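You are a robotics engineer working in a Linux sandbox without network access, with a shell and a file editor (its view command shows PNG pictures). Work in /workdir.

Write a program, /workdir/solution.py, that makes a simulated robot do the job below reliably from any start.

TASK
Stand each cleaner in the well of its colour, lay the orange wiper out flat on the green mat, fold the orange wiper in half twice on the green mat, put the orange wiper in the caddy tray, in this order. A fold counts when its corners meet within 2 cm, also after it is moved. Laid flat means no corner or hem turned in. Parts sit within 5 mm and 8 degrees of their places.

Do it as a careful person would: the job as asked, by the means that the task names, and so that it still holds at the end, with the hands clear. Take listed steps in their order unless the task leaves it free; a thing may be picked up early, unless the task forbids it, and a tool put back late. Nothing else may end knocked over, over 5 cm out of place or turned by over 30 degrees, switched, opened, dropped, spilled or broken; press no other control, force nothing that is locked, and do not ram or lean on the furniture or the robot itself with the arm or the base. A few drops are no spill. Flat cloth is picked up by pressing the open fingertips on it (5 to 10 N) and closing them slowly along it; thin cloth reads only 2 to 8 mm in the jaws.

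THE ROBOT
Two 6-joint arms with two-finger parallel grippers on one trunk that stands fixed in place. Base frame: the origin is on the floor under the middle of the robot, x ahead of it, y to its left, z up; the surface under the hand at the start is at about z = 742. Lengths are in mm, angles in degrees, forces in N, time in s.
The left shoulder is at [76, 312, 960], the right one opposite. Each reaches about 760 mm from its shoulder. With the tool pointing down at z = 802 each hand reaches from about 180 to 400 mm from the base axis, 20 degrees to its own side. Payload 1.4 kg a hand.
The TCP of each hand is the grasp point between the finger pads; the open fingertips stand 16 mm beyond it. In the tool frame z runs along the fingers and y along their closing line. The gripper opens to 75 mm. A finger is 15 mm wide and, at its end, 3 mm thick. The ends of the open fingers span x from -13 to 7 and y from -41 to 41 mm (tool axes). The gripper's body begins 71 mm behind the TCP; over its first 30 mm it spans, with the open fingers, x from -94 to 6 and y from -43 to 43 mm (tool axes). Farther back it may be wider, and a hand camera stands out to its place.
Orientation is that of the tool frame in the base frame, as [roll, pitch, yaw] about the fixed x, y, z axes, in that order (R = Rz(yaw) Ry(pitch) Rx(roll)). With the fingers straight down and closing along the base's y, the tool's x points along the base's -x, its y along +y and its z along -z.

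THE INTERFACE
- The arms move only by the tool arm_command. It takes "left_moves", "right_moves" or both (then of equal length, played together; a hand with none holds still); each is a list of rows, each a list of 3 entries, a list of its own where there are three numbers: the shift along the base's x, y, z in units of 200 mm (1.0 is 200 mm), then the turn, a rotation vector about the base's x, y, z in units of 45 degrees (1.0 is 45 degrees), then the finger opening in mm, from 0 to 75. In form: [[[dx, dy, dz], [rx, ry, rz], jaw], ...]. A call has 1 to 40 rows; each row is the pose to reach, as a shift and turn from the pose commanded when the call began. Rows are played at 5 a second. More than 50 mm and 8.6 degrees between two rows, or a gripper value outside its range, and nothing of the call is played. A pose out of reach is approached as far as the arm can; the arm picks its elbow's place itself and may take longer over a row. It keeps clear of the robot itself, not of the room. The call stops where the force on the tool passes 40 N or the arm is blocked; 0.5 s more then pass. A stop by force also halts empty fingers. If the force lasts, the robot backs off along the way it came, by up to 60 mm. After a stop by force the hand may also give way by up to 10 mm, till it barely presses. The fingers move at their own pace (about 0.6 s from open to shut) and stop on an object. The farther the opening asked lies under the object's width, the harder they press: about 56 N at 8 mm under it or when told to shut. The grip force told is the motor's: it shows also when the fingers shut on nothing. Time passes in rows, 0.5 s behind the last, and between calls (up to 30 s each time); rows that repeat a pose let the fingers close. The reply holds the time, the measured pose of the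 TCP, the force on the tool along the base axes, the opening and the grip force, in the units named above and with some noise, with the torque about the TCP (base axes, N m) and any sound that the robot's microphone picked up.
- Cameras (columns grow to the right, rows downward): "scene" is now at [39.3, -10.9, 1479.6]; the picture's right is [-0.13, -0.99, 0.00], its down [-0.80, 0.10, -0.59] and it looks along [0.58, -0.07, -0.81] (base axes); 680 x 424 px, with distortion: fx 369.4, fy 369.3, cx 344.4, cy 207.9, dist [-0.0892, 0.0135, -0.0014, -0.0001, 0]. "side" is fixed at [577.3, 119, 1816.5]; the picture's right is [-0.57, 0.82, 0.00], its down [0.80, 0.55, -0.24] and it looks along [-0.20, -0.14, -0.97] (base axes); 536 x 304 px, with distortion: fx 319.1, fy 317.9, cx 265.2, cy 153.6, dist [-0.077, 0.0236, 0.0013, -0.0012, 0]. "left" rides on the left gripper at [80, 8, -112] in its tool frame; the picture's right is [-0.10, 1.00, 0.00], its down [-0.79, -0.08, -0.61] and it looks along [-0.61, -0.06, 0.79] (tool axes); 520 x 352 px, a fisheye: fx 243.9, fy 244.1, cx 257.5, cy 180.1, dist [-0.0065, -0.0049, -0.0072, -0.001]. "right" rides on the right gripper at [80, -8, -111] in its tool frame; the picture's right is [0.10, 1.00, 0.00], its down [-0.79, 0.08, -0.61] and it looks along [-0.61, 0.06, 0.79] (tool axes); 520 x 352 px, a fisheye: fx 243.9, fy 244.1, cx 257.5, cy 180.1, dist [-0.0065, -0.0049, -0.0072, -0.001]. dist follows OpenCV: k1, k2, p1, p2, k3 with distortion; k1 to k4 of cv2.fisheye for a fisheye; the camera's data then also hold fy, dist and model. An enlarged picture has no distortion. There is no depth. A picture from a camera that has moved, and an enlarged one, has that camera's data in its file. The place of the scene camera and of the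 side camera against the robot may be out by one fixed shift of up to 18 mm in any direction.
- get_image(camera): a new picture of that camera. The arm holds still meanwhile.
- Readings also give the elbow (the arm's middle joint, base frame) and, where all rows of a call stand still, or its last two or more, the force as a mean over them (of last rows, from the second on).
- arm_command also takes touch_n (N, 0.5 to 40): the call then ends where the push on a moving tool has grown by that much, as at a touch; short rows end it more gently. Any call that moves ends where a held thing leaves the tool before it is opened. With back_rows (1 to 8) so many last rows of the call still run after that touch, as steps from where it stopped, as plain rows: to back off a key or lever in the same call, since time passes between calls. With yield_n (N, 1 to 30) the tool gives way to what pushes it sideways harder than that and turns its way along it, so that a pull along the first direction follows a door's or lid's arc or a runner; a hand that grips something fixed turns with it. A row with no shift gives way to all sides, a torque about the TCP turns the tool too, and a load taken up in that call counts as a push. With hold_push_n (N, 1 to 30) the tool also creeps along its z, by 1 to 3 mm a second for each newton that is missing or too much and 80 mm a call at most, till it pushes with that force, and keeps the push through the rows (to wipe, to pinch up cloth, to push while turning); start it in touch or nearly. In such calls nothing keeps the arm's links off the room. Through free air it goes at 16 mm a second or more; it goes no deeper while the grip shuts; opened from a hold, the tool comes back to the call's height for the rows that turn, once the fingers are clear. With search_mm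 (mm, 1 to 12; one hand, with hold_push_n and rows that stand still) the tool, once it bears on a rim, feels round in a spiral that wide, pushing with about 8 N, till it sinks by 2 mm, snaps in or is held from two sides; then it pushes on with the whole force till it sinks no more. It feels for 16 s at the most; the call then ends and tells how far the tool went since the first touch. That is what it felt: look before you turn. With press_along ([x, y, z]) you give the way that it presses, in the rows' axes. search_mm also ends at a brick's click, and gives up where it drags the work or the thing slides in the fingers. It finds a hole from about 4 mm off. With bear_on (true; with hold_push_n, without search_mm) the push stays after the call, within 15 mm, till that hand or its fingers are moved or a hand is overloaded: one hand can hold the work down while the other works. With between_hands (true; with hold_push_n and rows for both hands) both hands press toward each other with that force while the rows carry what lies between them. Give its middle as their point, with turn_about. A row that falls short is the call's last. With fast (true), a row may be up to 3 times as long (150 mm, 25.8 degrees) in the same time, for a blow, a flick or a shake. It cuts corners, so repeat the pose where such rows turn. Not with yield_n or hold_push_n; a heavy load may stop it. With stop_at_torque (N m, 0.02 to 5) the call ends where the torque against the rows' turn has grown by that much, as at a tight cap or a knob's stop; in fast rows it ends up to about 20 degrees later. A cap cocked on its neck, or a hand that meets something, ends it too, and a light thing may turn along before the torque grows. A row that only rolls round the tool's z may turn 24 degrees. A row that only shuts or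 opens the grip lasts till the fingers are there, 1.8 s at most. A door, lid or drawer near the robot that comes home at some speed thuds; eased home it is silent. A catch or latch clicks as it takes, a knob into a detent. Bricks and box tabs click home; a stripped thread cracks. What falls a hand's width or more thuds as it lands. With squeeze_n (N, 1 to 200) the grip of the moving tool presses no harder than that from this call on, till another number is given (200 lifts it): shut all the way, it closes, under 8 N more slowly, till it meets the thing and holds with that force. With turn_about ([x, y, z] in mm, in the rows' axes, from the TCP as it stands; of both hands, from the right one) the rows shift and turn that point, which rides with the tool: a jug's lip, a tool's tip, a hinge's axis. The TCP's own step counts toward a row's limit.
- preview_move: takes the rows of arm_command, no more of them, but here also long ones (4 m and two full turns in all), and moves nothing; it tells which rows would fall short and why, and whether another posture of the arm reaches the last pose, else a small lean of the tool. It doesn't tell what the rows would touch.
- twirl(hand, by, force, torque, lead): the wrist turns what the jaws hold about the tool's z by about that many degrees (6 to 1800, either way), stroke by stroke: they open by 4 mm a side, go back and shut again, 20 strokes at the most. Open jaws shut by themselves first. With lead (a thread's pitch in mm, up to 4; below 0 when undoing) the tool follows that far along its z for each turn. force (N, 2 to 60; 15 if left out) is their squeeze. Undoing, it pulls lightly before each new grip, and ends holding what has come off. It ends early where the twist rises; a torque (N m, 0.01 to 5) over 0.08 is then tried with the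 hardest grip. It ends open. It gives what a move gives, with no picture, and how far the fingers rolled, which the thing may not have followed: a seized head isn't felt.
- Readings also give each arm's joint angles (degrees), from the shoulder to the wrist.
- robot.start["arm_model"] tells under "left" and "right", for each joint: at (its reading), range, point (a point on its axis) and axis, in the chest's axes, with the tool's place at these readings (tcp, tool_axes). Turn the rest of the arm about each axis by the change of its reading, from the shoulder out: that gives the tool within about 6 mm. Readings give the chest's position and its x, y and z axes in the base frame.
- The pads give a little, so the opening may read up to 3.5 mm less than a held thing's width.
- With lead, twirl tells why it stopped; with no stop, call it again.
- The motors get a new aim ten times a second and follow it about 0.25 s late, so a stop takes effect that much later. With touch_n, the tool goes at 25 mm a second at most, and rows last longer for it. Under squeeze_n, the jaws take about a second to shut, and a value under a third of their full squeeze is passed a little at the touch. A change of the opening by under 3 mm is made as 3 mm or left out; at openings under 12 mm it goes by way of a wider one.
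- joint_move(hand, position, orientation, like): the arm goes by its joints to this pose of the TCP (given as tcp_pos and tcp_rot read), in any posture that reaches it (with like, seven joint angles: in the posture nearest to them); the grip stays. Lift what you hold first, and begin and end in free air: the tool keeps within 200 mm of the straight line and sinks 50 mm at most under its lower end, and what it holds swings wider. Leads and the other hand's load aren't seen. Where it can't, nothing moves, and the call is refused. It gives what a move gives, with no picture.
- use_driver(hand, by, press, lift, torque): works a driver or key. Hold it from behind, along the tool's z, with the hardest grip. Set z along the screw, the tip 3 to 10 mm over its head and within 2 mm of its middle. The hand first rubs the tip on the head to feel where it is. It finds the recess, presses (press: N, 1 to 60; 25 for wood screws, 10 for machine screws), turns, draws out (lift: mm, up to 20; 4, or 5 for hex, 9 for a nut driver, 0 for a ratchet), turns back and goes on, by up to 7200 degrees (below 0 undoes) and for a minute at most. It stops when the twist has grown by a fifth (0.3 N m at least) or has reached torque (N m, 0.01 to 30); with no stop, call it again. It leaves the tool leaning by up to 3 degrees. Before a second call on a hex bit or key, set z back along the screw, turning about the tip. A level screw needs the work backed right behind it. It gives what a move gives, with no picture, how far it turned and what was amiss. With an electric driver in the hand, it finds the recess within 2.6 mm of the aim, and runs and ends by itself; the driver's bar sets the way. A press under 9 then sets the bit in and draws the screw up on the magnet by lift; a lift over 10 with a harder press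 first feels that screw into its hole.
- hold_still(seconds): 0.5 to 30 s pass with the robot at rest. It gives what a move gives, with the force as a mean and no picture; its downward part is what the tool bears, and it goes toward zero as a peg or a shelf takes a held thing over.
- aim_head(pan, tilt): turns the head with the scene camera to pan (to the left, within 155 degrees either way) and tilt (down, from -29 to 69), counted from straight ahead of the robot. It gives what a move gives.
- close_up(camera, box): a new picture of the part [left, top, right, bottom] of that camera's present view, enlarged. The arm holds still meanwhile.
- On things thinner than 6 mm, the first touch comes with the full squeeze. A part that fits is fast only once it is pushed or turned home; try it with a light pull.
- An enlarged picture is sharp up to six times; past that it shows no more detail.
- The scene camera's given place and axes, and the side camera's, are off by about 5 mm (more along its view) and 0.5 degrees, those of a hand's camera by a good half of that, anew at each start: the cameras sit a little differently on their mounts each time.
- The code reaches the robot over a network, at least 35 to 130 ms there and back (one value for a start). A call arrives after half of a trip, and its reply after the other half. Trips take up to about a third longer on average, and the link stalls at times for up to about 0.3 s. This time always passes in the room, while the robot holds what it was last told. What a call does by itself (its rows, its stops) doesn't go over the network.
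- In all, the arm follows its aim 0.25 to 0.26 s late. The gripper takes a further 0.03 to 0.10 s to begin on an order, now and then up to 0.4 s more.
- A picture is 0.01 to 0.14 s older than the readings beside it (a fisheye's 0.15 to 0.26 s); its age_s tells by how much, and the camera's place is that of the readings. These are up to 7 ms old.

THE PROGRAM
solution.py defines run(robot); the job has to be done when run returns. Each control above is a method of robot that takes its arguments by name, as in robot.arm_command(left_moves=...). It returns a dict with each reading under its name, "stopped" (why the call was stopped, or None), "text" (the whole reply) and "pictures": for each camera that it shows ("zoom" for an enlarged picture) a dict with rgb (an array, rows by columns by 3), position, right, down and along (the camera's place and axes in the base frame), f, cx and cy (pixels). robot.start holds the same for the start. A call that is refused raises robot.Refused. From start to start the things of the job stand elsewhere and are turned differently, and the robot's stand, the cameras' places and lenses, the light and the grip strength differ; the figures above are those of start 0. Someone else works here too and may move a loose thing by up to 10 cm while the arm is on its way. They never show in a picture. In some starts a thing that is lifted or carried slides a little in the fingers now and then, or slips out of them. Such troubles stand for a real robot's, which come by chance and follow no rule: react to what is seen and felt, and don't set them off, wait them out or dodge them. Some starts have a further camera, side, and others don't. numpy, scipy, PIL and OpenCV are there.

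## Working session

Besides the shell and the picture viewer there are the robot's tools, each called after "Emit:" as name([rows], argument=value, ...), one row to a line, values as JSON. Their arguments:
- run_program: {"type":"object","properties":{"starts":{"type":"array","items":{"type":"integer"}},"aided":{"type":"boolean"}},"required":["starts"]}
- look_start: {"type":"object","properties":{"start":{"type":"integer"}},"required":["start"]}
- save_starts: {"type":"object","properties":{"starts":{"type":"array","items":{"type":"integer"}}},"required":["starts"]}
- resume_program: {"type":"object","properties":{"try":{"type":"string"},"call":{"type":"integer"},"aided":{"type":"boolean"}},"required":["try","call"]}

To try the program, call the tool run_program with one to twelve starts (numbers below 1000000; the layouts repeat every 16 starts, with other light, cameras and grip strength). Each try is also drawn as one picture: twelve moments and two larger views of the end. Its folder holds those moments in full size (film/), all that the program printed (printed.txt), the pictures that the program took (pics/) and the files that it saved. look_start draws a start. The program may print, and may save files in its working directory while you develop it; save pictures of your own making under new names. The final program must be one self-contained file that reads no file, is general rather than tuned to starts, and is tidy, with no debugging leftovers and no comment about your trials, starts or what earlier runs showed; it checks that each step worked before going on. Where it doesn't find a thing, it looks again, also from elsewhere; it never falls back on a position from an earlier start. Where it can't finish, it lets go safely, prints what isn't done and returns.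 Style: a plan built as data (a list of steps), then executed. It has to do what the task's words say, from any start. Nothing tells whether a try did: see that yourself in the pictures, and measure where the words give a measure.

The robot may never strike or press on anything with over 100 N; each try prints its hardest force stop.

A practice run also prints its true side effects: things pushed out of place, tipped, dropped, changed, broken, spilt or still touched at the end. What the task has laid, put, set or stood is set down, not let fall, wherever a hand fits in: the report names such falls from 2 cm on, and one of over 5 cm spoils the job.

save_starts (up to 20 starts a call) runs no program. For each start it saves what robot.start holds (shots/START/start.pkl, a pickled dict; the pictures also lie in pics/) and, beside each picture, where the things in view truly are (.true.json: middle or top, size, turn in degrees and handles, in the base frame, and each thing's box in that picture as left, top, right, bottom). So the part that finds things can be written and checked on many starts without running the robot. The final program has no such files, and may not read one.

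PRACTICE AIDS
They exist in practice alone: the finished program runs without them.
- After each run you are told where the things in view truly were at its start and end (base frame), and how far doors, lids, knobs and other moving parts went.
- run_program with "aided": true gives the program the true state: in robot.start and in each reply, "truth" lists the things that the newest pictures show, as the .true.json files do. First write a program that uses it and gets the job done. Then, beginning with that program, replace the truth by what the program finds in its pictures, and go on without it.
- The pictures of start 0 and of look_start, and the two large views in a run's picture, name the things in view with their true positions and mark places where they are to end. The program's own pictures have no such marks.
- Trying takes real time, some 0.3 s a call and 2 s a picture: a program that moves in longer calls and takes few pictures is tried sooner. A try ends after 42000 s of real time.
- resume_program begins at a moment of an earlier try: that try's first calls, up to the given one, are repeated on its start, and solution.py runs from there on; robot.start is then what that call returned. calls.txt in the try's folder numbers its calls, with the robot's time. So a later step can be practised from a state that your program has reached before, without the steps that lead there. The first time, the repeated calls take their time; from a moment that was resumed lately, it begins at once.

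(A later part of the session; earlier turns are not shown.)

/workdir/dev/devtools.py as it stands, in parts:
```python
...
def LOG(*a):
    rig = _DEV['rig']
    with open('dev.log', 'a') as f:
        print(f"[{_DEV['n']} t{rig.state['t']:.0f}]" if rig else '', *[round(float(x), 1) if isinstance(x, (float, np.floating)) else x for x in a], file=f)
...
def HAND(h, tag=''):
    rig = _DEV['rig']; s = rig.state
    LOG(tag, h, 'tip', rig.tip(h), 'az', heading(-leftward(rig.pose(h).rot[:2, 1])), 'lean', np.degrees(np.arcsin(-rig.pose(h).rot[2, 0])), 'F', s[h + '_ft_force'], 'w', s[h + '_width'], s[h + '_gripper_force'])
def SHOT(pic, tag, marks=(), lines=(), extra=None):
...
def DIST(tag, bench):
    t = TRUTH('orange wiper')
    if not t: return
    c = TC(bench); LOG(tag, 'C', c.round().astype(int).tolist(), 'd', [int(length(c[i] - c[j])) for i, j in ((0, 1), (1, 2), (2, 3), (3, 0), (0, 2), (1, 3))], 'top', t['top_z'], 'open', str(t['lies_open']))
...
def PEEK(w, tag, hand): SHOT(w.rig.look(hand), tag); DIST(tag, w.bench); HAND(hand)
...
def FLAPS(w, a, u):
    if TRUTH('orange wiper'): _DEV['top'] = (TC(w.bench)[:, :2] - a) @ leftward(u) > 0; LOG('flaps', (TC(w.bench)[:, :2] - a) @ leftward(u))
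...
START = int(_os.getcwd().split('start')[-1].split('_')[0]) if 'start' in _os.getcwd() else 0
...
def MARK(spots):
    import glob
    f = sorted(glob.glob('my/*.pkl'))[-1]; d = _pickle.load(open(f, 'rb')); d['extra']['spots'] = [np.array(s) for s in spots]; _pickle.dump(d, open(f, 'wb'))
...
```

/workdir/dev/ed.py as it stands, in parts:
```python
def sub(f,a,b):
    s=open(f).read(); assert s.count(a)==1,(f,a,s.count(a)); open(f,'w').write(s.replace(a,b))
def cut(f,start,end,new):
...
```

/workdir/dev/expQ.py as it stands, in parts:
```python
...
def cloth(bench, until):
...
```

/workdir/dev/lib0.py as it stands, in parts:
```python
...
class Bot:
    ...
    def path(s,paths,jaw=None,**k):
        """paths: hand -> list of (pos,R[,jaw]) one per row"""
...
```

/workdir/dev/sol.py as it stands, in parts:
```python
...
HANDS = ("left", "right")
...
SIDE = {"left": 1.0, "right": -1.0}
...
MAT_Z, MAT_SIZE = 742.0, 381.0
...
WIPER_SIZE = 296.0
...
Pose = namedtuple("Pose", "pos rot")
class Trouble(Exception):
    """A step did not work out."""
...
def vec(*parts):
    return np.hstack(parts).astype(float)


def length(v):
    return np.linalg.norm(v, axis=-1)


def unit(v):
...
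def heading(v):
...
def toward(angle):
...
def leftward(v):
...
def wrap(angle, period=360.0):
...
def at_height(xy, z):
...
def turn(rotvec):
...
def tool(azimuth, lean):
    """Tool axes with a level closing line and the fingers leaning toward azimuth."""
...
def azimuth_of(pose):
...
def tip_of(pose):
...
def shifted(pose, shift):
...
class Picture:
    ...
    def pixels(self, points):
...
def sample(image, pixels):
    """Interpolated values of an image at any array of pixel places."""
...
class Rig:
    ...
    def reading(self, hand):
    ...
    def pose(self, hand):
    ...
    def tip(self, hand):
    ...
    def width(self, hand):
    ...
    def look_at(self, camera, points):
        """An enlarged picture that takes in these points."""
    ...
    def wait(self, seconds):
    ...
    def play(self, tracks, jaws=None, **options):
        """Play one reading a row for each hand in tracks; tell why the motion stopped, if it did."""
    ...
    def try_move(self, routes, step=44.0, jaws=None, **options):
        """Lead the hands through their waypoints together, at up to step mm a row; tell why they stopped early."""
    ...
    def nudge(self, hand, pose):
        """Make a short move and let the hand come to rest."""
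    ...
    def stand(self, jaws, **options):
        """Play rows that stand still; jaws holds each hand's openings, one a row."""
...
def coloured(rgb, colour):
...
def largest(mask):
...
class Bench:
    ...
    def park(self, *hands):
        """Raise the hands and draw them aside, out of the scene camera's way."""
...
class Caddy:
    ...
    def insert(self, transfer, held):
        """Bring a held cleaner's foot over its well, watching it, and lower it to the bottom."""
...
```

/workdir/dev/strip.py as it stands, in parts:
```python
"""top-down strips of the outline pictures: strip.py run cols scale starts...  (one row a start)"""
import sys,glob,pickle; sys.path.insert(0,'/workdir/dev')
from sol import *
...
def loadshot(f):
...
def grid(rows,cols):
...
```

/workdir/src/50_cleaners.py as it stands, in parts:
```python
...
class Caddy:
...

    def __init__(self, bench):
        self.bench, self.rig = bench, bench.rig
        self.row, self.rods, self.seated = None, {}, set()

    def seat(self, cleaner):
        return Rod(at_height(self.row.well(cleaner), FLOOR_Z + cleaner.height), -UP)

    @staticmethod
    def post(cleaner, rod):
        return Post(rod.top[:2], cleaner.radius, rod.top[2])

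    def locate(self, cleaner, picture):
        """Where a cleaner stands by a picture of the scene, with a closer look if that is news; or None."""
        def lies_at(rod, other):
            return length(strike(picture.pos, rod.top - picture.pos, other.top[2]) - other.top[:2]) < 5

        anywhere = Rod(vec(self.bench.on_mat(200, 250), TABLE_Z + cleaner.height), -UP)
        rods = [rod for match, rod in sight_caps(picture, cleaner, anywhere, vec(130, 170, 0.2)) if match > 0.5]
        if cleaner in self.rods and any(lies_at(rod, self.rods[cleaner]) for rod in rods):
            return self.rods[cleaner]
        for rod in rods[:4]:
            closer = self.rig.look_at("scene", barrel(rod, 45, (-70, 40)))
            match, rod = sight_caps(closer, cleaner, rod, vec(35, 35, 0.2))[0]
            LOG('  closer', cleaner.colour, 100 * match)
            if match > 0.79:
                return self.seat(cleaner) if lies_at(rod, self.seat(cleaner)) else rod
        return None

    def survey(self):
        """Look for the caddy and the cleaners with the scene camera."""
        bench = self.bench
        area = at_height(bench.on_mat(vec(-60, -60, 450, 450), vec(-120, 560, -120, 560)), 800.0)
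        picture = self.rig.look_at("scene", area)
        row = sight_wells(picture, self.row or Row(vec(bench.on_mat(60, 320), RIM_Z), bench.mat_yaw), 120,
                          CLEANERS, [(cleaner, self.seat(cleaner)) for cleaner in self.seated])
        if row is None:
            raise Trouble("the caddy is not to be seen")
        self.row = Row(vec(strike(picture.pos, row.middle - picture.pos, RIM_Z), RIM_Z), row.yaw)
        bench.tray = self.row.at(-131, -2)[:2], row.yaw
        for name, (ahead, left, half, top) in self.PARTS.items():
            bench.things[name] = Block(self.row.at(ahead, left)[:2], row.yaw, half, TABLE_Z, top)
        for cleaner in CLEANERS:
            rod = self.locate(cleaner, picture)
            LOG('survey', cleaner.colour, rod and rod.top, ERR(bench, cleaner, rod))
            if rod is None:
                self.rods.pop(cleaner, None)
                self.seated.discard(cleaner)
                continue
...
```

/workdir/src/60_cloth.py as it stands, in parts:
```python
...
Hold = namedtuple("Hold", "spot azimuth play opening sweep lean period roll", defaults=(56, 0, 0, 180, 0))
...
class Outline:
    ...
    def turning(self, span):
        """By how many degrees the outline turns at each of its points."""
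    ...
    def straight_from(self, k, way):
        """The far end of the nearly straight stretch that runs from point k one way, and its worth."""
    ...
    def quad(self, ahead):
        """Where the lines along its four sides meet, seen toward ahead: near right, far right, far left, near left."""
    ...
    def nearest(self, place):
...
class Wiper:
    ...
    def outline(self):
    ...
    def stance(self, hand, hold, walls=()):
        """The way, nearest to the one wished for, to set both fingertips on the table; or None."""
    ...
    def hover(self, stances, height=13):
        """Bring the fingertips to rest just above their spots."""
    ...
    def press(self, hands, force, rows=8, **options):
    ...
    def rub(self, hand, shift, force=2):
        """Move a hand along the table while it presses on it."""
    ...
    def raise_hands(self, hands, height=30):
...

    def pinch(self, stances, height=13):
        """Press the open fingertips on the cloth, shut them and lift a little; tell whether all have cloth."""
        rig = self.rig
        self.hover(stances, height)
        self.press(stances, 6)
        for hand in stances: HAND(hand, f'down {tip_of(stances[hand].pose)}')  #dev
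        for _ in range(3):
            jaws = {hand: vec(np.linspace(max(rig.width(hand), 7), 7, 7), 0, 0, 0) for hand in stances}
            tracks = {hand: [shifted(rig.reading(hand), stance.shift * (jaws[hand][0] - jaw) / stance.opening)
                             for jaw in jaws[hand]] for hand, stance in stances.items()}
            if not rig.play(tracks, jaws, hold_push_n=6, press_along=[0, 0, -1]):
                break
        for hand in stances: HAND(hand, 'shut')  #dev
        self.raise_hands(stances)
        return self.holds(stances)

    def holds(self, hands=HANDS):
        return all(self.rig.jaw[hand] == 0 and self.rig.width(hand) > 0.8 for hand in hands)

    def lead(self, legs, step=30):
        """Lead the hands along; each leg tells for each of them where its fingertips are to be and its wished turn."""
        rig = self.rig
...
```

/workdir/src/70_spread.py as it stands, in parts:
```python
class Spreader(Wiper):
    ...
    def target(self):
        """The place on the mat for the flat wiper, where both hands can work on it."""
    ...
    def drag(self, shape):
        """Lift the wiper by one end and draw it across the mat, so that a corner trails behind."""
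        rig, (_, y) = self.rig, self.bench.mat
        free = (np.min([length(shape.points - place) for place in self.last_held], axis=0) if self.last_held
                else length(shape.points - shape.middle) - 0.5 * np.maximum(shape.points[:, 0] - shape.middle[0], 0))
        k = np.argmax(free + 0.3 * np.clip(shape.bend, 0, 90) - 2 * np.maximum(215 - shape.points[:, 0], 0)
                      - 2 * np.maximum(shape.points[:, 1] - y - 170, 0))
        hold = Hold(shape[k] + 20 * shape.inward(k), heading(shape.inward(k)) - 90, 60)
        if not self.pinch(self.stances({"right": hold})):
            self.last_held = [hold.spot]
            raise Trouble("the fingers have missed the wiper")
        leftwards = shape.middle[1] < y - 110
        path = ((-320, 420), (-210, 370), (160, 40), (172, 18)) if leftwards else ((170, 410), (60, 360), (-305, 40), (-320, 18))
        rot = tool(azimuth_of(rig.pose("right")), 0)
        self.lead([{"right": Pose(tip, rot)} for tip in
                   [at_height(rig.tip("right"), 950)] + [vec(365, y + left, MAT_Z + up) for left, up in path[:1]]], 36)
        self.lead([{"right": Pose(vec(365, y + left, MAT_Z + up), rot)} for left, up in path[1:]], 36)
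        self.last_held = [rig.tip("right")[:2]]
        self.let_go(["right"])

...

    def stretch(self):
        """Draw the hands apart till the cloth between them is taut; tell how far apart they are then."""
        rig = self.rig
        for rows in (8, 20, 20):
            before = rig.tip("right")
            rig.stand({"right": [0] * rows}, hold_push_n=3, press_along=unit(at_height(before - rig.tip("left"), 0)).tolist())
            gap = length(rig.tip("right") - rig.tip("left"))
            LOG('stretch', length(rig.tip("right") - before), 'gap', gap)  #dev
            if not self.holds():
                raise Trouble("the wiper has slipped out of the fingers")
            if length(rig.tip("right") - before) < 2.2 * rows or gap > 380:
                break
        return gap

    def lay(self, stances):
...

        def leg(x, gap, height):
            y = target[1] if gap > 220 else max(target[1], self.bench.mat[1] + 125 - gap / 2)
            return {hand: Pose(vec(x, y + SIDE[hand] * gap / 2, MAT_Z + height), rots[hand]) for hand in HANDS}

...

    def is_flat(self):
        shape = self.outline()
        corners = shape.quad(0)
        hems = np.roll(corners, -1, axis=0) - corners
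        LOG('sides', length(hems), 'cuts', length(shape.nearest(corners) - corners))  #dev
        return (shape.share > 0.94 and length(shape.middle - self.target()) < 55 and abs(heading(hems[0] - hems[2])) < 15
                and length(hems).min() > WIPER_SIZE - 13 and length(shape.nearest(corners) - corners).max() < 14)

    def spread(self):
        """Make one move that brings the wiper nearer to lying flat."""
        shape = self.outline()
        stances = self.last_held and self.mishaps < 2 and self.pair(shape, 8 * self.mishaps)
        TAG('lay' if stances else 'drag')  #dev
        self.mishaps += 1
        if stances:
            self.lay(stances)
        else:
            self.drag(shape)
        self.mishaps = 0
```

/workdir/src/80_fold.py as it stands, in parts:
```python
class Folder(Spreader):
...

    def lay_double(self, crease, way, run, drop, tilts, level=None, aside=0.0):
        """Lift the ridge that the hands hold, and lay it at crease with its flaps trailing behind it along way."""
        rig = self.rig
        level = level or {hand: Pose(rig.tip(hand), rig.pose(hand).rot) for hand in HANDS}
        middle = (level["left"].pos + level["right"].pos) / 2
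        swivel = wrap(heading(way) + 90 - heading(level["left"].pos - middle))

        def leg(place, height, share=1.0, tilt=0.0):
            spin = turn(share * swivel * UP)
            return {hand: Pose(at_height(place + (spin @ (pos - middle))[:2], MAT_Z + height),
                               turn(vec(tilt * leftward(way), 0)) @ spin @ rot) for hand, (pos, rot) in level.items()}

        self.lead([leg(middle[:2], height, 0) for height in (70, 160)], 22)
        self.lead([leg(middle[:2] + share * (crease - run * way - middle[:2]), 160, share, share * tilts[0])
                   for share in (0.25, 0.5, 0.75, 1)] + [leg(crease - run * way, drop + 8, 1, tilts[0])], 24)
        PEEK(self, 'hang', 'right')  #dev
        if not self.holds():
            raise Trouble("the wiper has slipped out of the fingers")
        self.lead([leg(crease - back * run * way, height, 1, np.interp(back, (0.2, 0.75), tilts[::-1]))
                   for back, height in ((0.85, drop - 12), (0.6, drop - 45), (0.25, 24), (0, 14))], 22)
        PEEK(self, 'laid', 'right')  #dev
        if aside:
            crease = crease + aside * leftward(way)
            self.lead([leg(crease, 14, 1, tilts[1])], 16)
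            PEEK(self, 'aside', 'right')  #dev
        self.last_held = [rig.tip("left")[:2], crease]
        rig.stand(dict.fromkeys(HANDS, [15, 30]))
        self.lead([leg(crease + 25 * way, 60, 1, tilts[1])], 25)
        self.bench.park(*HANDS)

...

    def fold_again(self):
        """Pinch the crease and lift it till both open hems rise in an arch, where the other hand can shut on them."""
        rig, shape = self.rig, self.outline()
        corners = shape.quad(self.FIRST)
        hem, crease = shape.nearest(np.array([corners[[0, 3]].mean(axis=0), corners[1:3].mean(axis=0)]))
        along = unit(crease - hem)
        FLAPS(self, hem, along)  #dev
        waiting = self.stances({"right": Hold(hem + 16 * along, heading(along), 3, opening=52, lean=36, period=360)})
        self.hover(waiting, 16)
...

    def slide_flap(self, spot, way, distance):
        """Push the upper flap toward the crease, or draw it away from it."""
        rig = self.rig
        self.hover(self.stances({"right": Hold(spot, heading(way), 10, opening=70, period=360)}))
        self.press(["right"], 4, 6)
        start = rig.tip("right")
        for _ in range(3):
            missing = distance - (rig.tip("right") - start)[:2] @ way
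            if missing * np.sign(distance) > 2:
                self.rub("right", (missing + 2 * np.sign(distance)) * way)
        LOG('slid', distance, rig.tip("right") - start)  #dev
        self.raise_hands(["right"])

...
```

```bash
cd /workdir && for s in 10 14 3 6; do grep -B7 "== half " runs/042_start$s/dev.log | grep " C \[" | cut -c1-130; done; python dev/zz.py 4 0.9 $(ls runs/042_start10/my/*half_scene.pkl | head -1) $(ls runs/042_start14/my/*half_scene.pkl | head -1) $(ls runs/042_start3/my/*half_scene.pkl | tail -1) $(ls runs/042_start6/my/*half_scene.pkl | head -1) $(ls runs/042_start10/my/*half_zoom0.pkl | head -1) $(ls runs/042_start14/my/*half_zoom0.pkl | head -1) $(ls runs/042_start3/my/*half_zoom3.pkl | tail -1) $(ls runs/042_start6/my/*half_zoom0.pkl | head -1)
```

```text
[261 t494] hang C [[474, -323, 743], [193, -240, 746], [209, -223, 745], [482, -306, 766]] d [293, 23, 286, 29, 283, 297] top 889.
[263 t498] laid C [[491, -259, 749], [220, -144, 750], [231, -148, 746], [511, -218, 755]] d [294, 12, 288, 46, 282, 300] top 761.
[268 t515] == half 0.514 C [[491, -258, 749], [220, -144, 750], [231, -148, 746], [511, -217, 755]] d [294, 12, 288, 46, 282, 300]
[444 t916] hang C [[489, -324, 770], [219, -243, 761], [205, -213, 745], [478, -303, 752]] d [282, 36, 287, 29, 305, 266] top 886.
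[446 t920] laid C [[509, -238, 757], [246, -141, 757], [220, -144, 748], [490, -227, 750]] d [280, 27, 282, 23, 304, 258] top 762.
[451 t932] == half 0.508 C [[512, -234, 758], [247, -141, 757], [221, -145, 748], [493, -224, 750]] d [280, 27, 283, 22, 304, 259]
[259 t497] hang C [[212, -234, 763], [475, -314, 772], [476, -323, 741], [209, -232, 759]] d [275, 32, 282, 5, 279, 278] top 899.0
[261 t501] laid C [[231, -136, 745], [507, -203, 749], [501, -253, 754], [236, -147, 749]] d [284, 50, 285, 12, 294, 276] top 768.
[266 t517] == half 0.505 C [[231, -136, 745], [507, -203, 749], [501, -253, 754], [236, -148, 749]] d [284, 50, 285, 13, 294, 276]
[401 t786] hang C [[199, -231, 770], [471, -315, 762], [481, -330, 755], [205, -238, 754]] d [284, 19, 290, 18, 299, 277] top 896.
[403 t790] laid C [[227, -128, 747], [500, -231, 753], [507, -236, 759], [229, -146, 749]] d [291, 10, 292, 18, 300, 284] top 769.
[408 t800] == half 0.494 C [[227, -128, 747], [500, -232, 753], [507, -237, 759], [229, -147, 750]] d [292, 10, 292, 19, 300, 284]
[285 t587] hang C [[212, -223, 745], [208, -227, 753], [476, -327, 749], [483, -313, 765]] d [9, 286, 22, 286, 283, 288] top 895.0
[287 t590] laid C [[236, -146, 746], [234, -145, 747], [506, -242, 755], [515, -223, 753]] d [2, 288, 21, 289, 286, 291] top 766.0
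[292 t602] == half 0.480 C [[236, -147, 745], [234, -145, 747], [506, -242, 754], [514, -223, 754]] d [3, 288, 20, 288, 286, 290] 
[448 t940] hang C [[208, -234, 743], [482, -313, 762], [481, -305, 747], [206, -218, 769]] d [285, 17, 289, 30, 282, 291] top 893.
[450 t943] laid C [[228, -157, 743], [504, -229, 752], [498, -242, 743], [234, -120, 751]] d [285, 16, 290, 38, 283, 291] top 767.
[455 t954] == half 0.505 C [[228, -157, 743], [504, -229, 751], [498, -242, 743], [233, -121, 751]] d [285, 16, 291, 37, 283, 291]
[480 t977] hang C [[473, -333, 761], [199, -242, 765], [206, -227, 751], [486, -308, 777]] d [288, 21, 292, 32, 287, 294] top 895.
[482 t981] laid C [[496, -236, 755], [227, -138, 751], [227, -146, 746], [514, -200, 747]] d [286, 9, 292, 41, 283, 293] top 763.0
[487 t990] == half 0.475 C [[496, -237, 755], [227, -138, 751], [227, -146, 745], [515, -202, 751]] d [286, 10, 293, 40, 284, 295]
```

View /workdir/v/m.png

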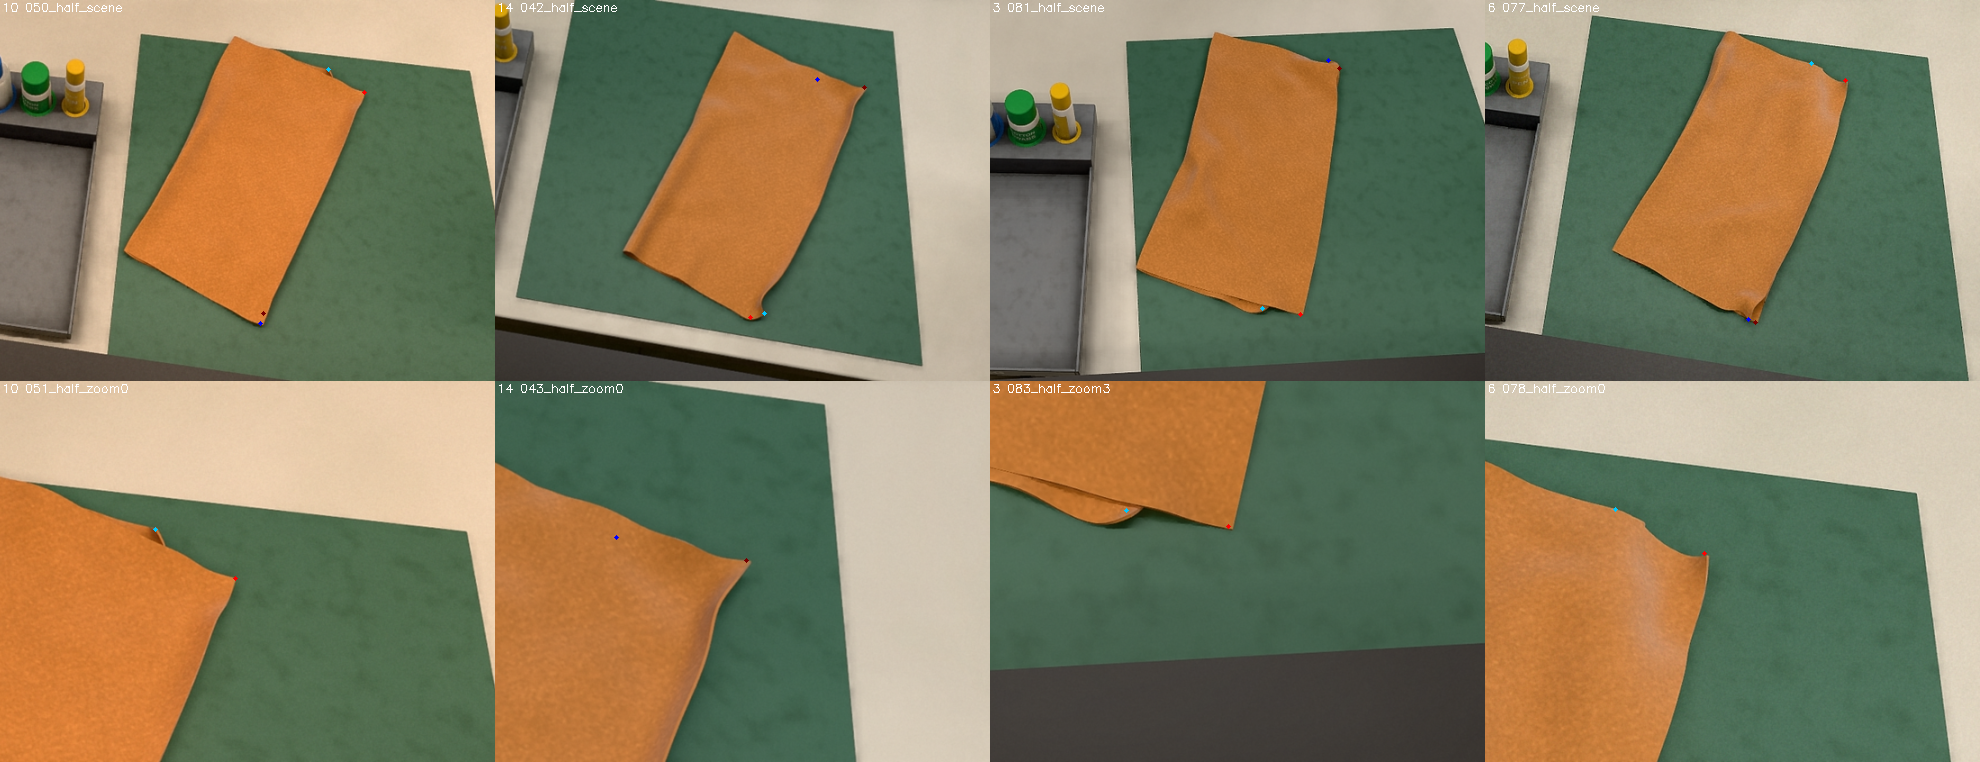

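```bash
cd /workdir && cat > dev/prof.py <<'E'
import sys; sys.path.insert(0,'/workdir/dev')
from strip import *
tiles=[]
for f in [f for g in sys.argv[2:] for f in sorted(glob.glob(g))]:
    p,d=loadshot(f); e=d['extra']; hem=e['spot']; u=e.get('along',toward(72))
    D=np.arange(-15,35,.2); S=np.arange(-20,20,.25); G=hem+D[:,None,None]*u+S[None,:,None]*leftward(u)
    im=sample(p.rgb,p.pixels(at_height(G,744.))); r=im[:,40:120,0].mean(1); pl=np.full((len(D),150,3),255,'u1')
    cv2.polylines(pl,[np.int32(np.c_[r/r.max()*145,np.arange(len(D))])],False,(0,0,0))
    for k in range(0,len(D),25): pl[k,:8]=0
    for m in e.get('edges',[]): pl[int(np.clip((m+15)/.2,0,len(D)-1)),:40]=(255,0,0)
    t=np.hstack([np.uint8(np.clip(im*1.3,0,255)),pl]); cv2.putText(t,f.split('/')[1].split('start')[1]+' '+f.split('/')[-1][:-4],(2,11),0,.4,(255,255,255)); tiles.append(t)
grid([tiles],int(sys.argv[1]))
E
python dev/prof.py 2 'runs/045_start12/my/00[23]*.pkl'
```

```text
(no output)
```

View /workdir/v/m.png

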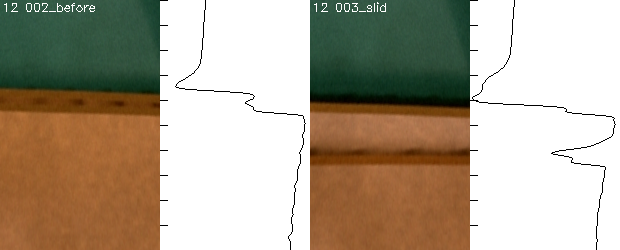

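```bash
cd /workdir && cp -r src /tmp/src_042 && python - <<'E'
import sys; sys.path.insert(0,'dev')
from ed import *
f='src/60_cloth.py'
cut(f,'    def pinch(self','    def holds(self','''    def pinch(self, stances, height=13):
        self.hover(stances, height)
        return self.nip(stances)

    def nip(self, stances):
        """Press the open fingertips on the cloth, shut them and lift a little; tell whether all have cloth."""
        rig = self.rig
        self.press(stances, 8, 7)
        for hand in stances: HAND(hand, f'down {tip_of(stances[hand].pose)}')  #dev
        for _ in range(4):
            jaws = {hand: vec(np.linspace(max(rig.width(hand), 7), 7, 7), 0, 0, 0) for hand in stances}
            tracks = {hand: [shifted(rig.reading(hand), stance.shift * (jaws[hand][0] - jaw) / stance.opening)
                             for jaw in jaws[hand]] for hand, stance in stances.items()}
            if not rig.play(tracks, jaws, hold_push_n=8, press_along=[0, 0, -1]):
                break
        for hand in stances: HAND(hand, 'shut')  #dev
        self.raise_hands(stances)
        LOG('NIP', [rig.width(hand) for hand in stances])  #dev
        return self.holds(stances)

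''')
sub(f,'self.rig.width(hand) > 0.8','self.rig.width(hand) > 0.5')
f='src/70_spread.py'
cut(f,'    @staticmethod\n    def hold_at','    def stretch','''    @staticmethod
    def hold_at(shape, k, way):
        """How to take the stretch of the outline that runs from point k one way. Pinched corners would curl."""
        k += way * (ALONG() // 2 if shape.bend[k] > 45 else 12 if shape.bend[k] < -10 else 0)
        inward = leftward(unit(shape[k + 9] - shape[k - 9]))
        return Hold(shape[k] + 40 * inward, heading(inward) - 90, 12 if shape.share > 0.62 else 25, 52, sweep=1, roll=3)

    def hems(self, shape):
        """Stretches of the outline that may be one hem, as first point, last point and way; the likeliest first."""
        def freedom(k):
            return min([280] + [length(shape[k] - place) for place in self.last_held])

        found = []
        for (k, flaw), way in itertools.product(shape.corners(), (1, -1)):
            end, worth = shape.straight_from(k, way)
            skew = abs(wrap(heading(shape[end] - shape[k]) - 90, 180))
            found.append((0.3 * worth + 0.2 * freedom(k) + 0.12 * freedom(end) - flaw - 0.15 * skew, k, end, way))
        if shape.share > 0.62:
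            found.append((np.inf, *np.argmax(shape.points @ toward(vec(-40, 40)).T, axis=0), 1))
        return [hem for score, *hem in sorted(found, reverse=True) if score > 60]

    def pair(self, shape):
        """Stances at both ends of a hem, or None."""
        for k, end, way in self.hems(shape):
            holds = sorted([self.hold_at(shape, k, way), self.hold_at(shape, end, -way)], key=lambda hold: -hold.spot[1])
            span = holds[0].spot - holds[1].spot
            if length(span) > 95 and abs(heading(span) - 90) < 85:
                with contextlib.suppress(Trouble):
                    LOG('PAIR', span); MARK([h.spot for h in holds])  #dev
                    return self.stances(dict(zip(HANDS, holds)))
        return None

''')
cut(f,'        def leg(x, gap, height):','    def is_flat','''        def leg(x, gap, height, tilt=0):
            y = min(target[1], self.bench.mat[1] + 35) + max(100 - gap / 2, 0)
            return {hand: Pose(vec(x, y + SIDE[hand] * gap / 2, MAT_Z + height), turn([0, -tilt, 0]) @ rots[hand])
                    for hand in HANDS}

        def drop(gap):
            return np.hypot(258, max(240 - gap, 0))

        gap = length(span) - 3
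        self.lead([{hand: Pose(at_height(rig.tip(hand), MAT_Z + 120), tool(azimuth_of(rig.pose(hand)), 0)) for hand in HANDS},
                   leg(430, gap, drop(gap) + 40)], 36)
        if gap < WIPER_SIZE - 2 * ALONG() - 22:
            gap = self.stretch() - 5
        JAWS(self, 'hang')  #dev
        end = target[0] - 106
        self.lead([leg(600, gap, drop(gap) + 15)], 25)
        rig.wait(0.8)
        self.lead([leg(540, gap, drop(gap) - 12), leg(end + 45, gap, 45, 20), leg(end, gap, 20, 25)], 26)
        JAWS(self, 'low')  #dev
        self.last_held = [rig.tip(hand)[:2] for hand in HANDS]
        rig.stand(dict.fromkeys(HANDS, [12, 24]))
        rig.try_move({hand: shifted(rig.pose(hand), vec(-25, 0, 10)) for hand in HANDS}, 8)
        JAWS(self, 'free')  #dev
        self.bench.park(*HANDS)

''')
sub(f,'self.pair(shape, 8 * self.mishaps)','self.pair(shape)')
sub(f,'hold = Hold(shape[k] + 20 * shape.inward(k), heading(shape.inward(k)) - 90, 60)','hold = Hold(shape[k] + (45 if shape.turning(5)[k] > 50 else 22) * shape.inward(k), heading(shape.inward(k)) - 90, 60)')
f='src/80_fold.py'
cut(f,'    def fold_again','    def slide_flap','''    def bare_strip(self, hem, along):
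        """Where the outer hem lies, as the right hand sees it, and how far behind it the upper layer begins."""
        picture = self.rig.look_at("right", at_height(hem + 10 * along + 40 * toward(np.arange(4) * 90), MAT_Z))
        depths = np.arange(-20, 50, 0.25)
        grid = hem + depths[:, None] * along + np.arange(-8, 9)[:, None, None] * leftward(along)
        rgb = sample(picture.rgb, picture.pixels(at_height(grid, MAT_Z + 1))).mean(axis=0)
        edge = np.argmax(largest(ndimage.binary_closing(coloured(rgb, "orange"), np.ones(16))))
        red = rgb[edge:, 0]
        shade = 1 - red / ndimage.grey_closing(red, 32)
        strip = 0.25 * np.argmax(shade) if shade.max() > 0.1 else 0.0
        LOG('strip', depths[edge], strip, shade.max() * 100); SHOT(picture, 'strip', extra=dict(spot=hem, along=along, edges=[depths[edge], depths[edge] + strip]))  #dev
        return hem + depths[edge] * along, strip

    def fold_again(self):
        """Fingers that rub on the upper layer leave the lower one behind, so a strip of that is bared for them."""
        rig, shape = self.rig, self.outline()
        corners = shape.quad(self.FIRST)
        hem, crease = shape.nearest(np.array([corners[[0, 3]].mean(axis=0), corners[1:3].mean(axis=0)]))
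        along = unit(crease - hem)
        FLAPS(self, hem, along)  #dev
        self.hover(self.stances({"right": Hold(hem + 30 * along, heading(along), 10, opening=70, period=360)}))
        self.press(["right"], 4, 6)
        for _ in range(5):
            hem, strip = self.bare_strip(hem, along)
            if strip > 6.5:
                break
            self.rub("right", (10.5 - strip) * along)
        else:
            raise Trouble("the lower hem does not come to light")
        self.raise_hands(["right"], 15)
        stances = self.stances({hand: Hold(spot + 8 * way, heading(way), 3, opening=52, lean=30, period=360)
                                for hand, spot, way in (("right", hem, along), ("left", crease, -along))})
        self.hover(stances)
        rig.nudge("right", shifted(stances["right"].pose, vec(np.clip(self.bare_strip(hem, along)[0] - hem, -4, 4), 11)))
        held = self.nip(stances)
        PEEK(self, 'pinched', 'right')  #dev
        if not held or rig.width("right") < 2.6:
            raise Trouble("the fingers have not got hold of both layers")
        y = self.bench.mat[1]
        self.lay_double(vec(430, np.clip(-105, y - 100, y + 68)), toward(self.SECOND), 205, 112, (0, 25), 60)

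''')
sub(f,'def lay_double(self, crease, way, run, drop, tilts, level=None, aside=0.0):','def lay_double(self, crease, way, run, drop, tilts, aside=0.0):')
sub(f,'level = level or {hand','level = {hand')
sub(f,'(0.25, 24), (0, 14))','(0.25, 27), (0, 17))'); sub(f,'leg(crease, 14, 1, tilts[1])','leg(crease, 17, 1, tilts[1])')
E
cat >> dev/devtools.py <<'E'
def ALONG(): return 34 + 14 * (START % 2)
def JAWS(w, tag):
    DIST(tag, w.bench); LOG('   tips', [w.rig.tip(h) for h in HANDS], [w.rig.width(h) for h in HANDS])
    if START % 4 < 2: SHOT(w.rig.look_at('right', w.rig.tip('right') + 50 * np.vstack([np.eye(3), -np.eye(3)])), 'j' + tag)
E
cat /tmp/dry/k.py dev/fake.py; grep -n "not to be seen" -B45 src/50_cleaners.py | sed -n '1,140p'
```

```text
import sys,time; sys.path[:0]=['/workdir','/workdir/dev']
import solution as S, numpy as np, os
from fake import Fake
from solution import *
if os.path.exists('dev.log'): os.remove('dev.log')
for n in 'MARK SHOT DIST HAND PEEK ARCH FLAPS'.split(): setattr(S,n,lambda *a,**k:0)
S.stagger=lambda *a:20; S._DEV['top']=0; S._DEV['truth']={'green mat':{'top':[0,0,0]}}
for st,mat in ((8,(360,-95)),(2,(410,-245)),(1,(360,-245)),(11,(360,-45)),(14,(410,-95))):
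    r=Fake(st); rig=Rig(r); bench=Bench(rig); bench.mat=vec(mat); S._DEV['rig']=rig; furnish(bench)
    P={h:rig.pose(h) for h in HANDS}; J={h:75 for h in HANDS}; worst=[99,99,99,99,0]; where=['']*5
    def check(h,p,R,j):
        P[h]=rig.arms[h].true(Pose(p,R)); J[h]=j; room=rig.arms[h].room(P[h]); c=rig.arms[h].clearance(P[h],gripper_points(j),bench.obstacles())
        g=KDTree(placed(P[OTHER[h]],gripper_points(J[OTHER[h]]))).query(placed(P[h],gripper_points(j)))[0].min()
        l=rig.arms[h].clearance(P[h],gripper_points(j),rig.arms[OTHER[h]].limbs(P[OTHER[h]]))
        for k,v in enumerate([room,c,g,l,-np.degrees(np.arccos(-P[h].rot[2,2]))]):
            if v<worst[k]: worst[k]=v; where[k]=f'{h[0]}{tip_of(P[h]).astype(int)}' if v<(3 if k<4 else -50) else ''
    r.check=check
    def arm_command(_f=r.arm_command,**k):
        if 'left_moves' in k and 'right_moves' in k:
            r.check=None; p0={h:rig.reading(h) for h in HANDS}; out=_f(**k); r.check=check
            for rows in zip(k['left_moves'],k['right_moves']):
                for h,(d,t,j) in zip(HANDS,rows): P[h]=rig.arms[h].true(Pose(p0[h].pos+200*vec(d),turn(45*vec(t))@p0[h].rot)); J[h]=j
                for h,(d,t,j) in zip(HANDS,rows): check(h,p0[h].pos+200*vec(d),turn(45*vec(t))@p0[h].rot,j)
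            return out
        return _f(**k)
    r.arm_command=arm_command
    def poly(pts):
        pts=np.array(pts,float); return Outline(np.vstack([np.linspace(a,b,int(length(b-a)/2),endpoint=False) for a,b in zip(pts,np.roll(pts,-1,0))]))
    def rect(c,yaw,a,b): return poly([c+i*a*toward(yaw)+j*b*toward(yaw+90) for i,j in ((-1,-1),(1,-1),(1,1),(-1,1))])
    sp=Spreader(bench); w=Folder(bench); y=mat[1]
    flat=rect(sp.target(),0,146,146); half=rect(vec(384,np.clip(-135,y-70,y+58)),72,73,146); quarter=rect(vec(400,52+np.clip(-105,y-100,y+68))-62*toward(30),30,73,73)
    bench.park(*HANDS); print(mat)
    for name,shape,f in (('drag',quarter,lambda:sp.drag(quarter)),('lay',flat,lambda:(setattr(sp,'last_held',[flat.middle+[-140,140],flat.middle+[-140,-140]]),sp.lay(sp.pair(flat,0)))),('fold1',flat,w.fold_once),('sq1',half,lambda:inspect(w,w.FIRST,'')),('fold2',half,w.fold_again),('sq2',quarter,lambda:inspect(w,w.SECOND,'')),('stow',quarter,w.stow)):
        if len(sys.argv)>1 and name not in sys.argv: continue
        S.Wiper.outline=lambda self:shape; worst[:]=[99,99,99,99,0]; t=time.time(); t0=r.s['t']
        try: f()
        except Trouble as e: print(e); bench.park(*HANDS)
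        print('  ',name,round(r.s['t']-t0),'s room/clear/gap/limb/tilt',np.round(worst).astype(int),*where)
"""kinematic dry run of solution.py with a fake robot (no vision)"""
import sys,pickle,numpy as np,os
from scipy.spatial.transform import Rotation as Rt
class Fake:
    class Refused(Exception): pass
    def __init__(s,start): 
        s.start=pickle.load(open(f'/workdir/shots/{start}/start.pkl','rb')); s.s={k:v for k,v in s.start.items() if k!='pictures'}; s.check=None
    def arm_command(s,**k):
        for h in ('left','right'):
            rows=k.get(h+'_moves')
            if not rows: continue
            p0=np.array(s.s[h+'_tcp_pos']); R0=Rt.from_euler('xyz',s.s[h+'_tcp_rot'],degrees=True); p,R=p0,R0
            for d,r,j in rows:
                pn=p0+200*np.array(d); Rn=Rt.from_rotvec(45*np.array(r),degrees=True)*R0
                if np.linalg.norm(pn-p)>50 or np.degrees((Rn*R.inv()).magnitude())>8.6: raise s.Refused('step')
                p,R=pn,Rn
                if s.check: s.check(h,p,R.as_matrix(),j)
            s.s[h+'_tcp_pos']=list(p); s.s[h+'_tcp_rot']=list(R.as_euler('xyz',degrees=True)); s.s[h+'_width']=max(j,3)
        s.s['t']+=.5+len(rows or k.get('left_moves'))/5
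        return dict(s.s,stopped=None,text='')
    def __getattr__(s,n): return lambda **k: dict(s.s,stopped=None,text='',pictures=dict(s.start['pictures'],zoom=s.start['pictures']['scene']))
163-    LEANS = np.arange(-20, 70, 6.0)
164-    DEPTHS = vec(12, 5)  # of the grip, below the cap
165-    AZIMUTHS = np.arange(-130, 131, 10.0)
166-    SLANTS = vec(0.8, 0.2)  # of the way in and out: 1 is along the fingers, 0 straight up
167-
168-    # From the middle of the row of wells: how far ahead and to the left, half the size, and the top.
169-    PARTS = {"wells": (0, -2, (32, 100), RIM_Z), "front rim": (-229, -2, (3, 100), 768),
170-             "left rim": (-131, 96, (100, 3), 768), "right rim": (-131, -100, (100, 3), 768)}
171-
172-    def __init__(self, bench):
173-        self.bench, self.rig = bench, bench.rig
174-        self.row, self.rods, self.seated = None, {}, set()
175-
176-    def seat(self, cleaner):
177-        return Rod(at_height(self.row.well(cleaner), FLOOR_Z + cleaner.height), -UP)
178-
179-    @staticmethod
180-    def post(cleaner, rod):
181-        return Post(rod.top[:2], cleaner.radius, rod.top[2])
182-
183-    def locate(self, cleaner, picture):
184-        """Where a cleaner stands by a picture of the scene, with a closer look if that is news; or None."""
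185-        def lies_at(rod, other):
186-            return length(strike(picture.pos, rod.top - picture.pos, other.top[2]) - other.top[:2]) < 5
187-
188-        anywhere = Rod(vec(self.bench.on_mat(200, 250), TABLE_Z + cleaner.height), -UP)
189-        rods = [rod for match, rod in sight_caps(picture, cleaner, anywhere, vec(130, 170, 0.2)) if match > 0.5]
190-        if cleaner in self.rods and any(lies_at(rod, self.rods[cleaner]) for rod in rods):
191-            return self.rods[cleaner]
192-        for rod in rods[:4]:
193-            closer = self.rig.look_at("scene", barrel(rod, 45, (-70, 40)))
194-            match, rod = sight_caps(closer, cleaner, rod, vec(35, 35, 0.2))[0]
195-            LOG('  closer', cleaner.colour, 100 * match)
196-            if match > 0.79:
197-                return self.seat(cleaner) if lies_at(rod, self.seat(cleaner)) else rod
198-        return None
199-
200-    def survey(self):
201-        """Look for the caddy and the cleaners with the scene camera."""
202-        bench = self.bench
203-        area = at_height(bench.on_mat(vec(-60, -60, 450, 450), vec(-120, 560, -120, 560)), 800.0)
204-        picture = self.rig.look_at("scene", area)
205-        row = sight_wells(picture, self.row or Row(vec(bench.on_mat(60, 320), RIM_Z), bench.mat_yaw), 120,
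206-                          CLEANERS, [(cleaner, self.seat(cleaner)) for cleaner in self.seated])
207-        if row is None:
208:            raise Trouble("the caddy is not to be seen")
```

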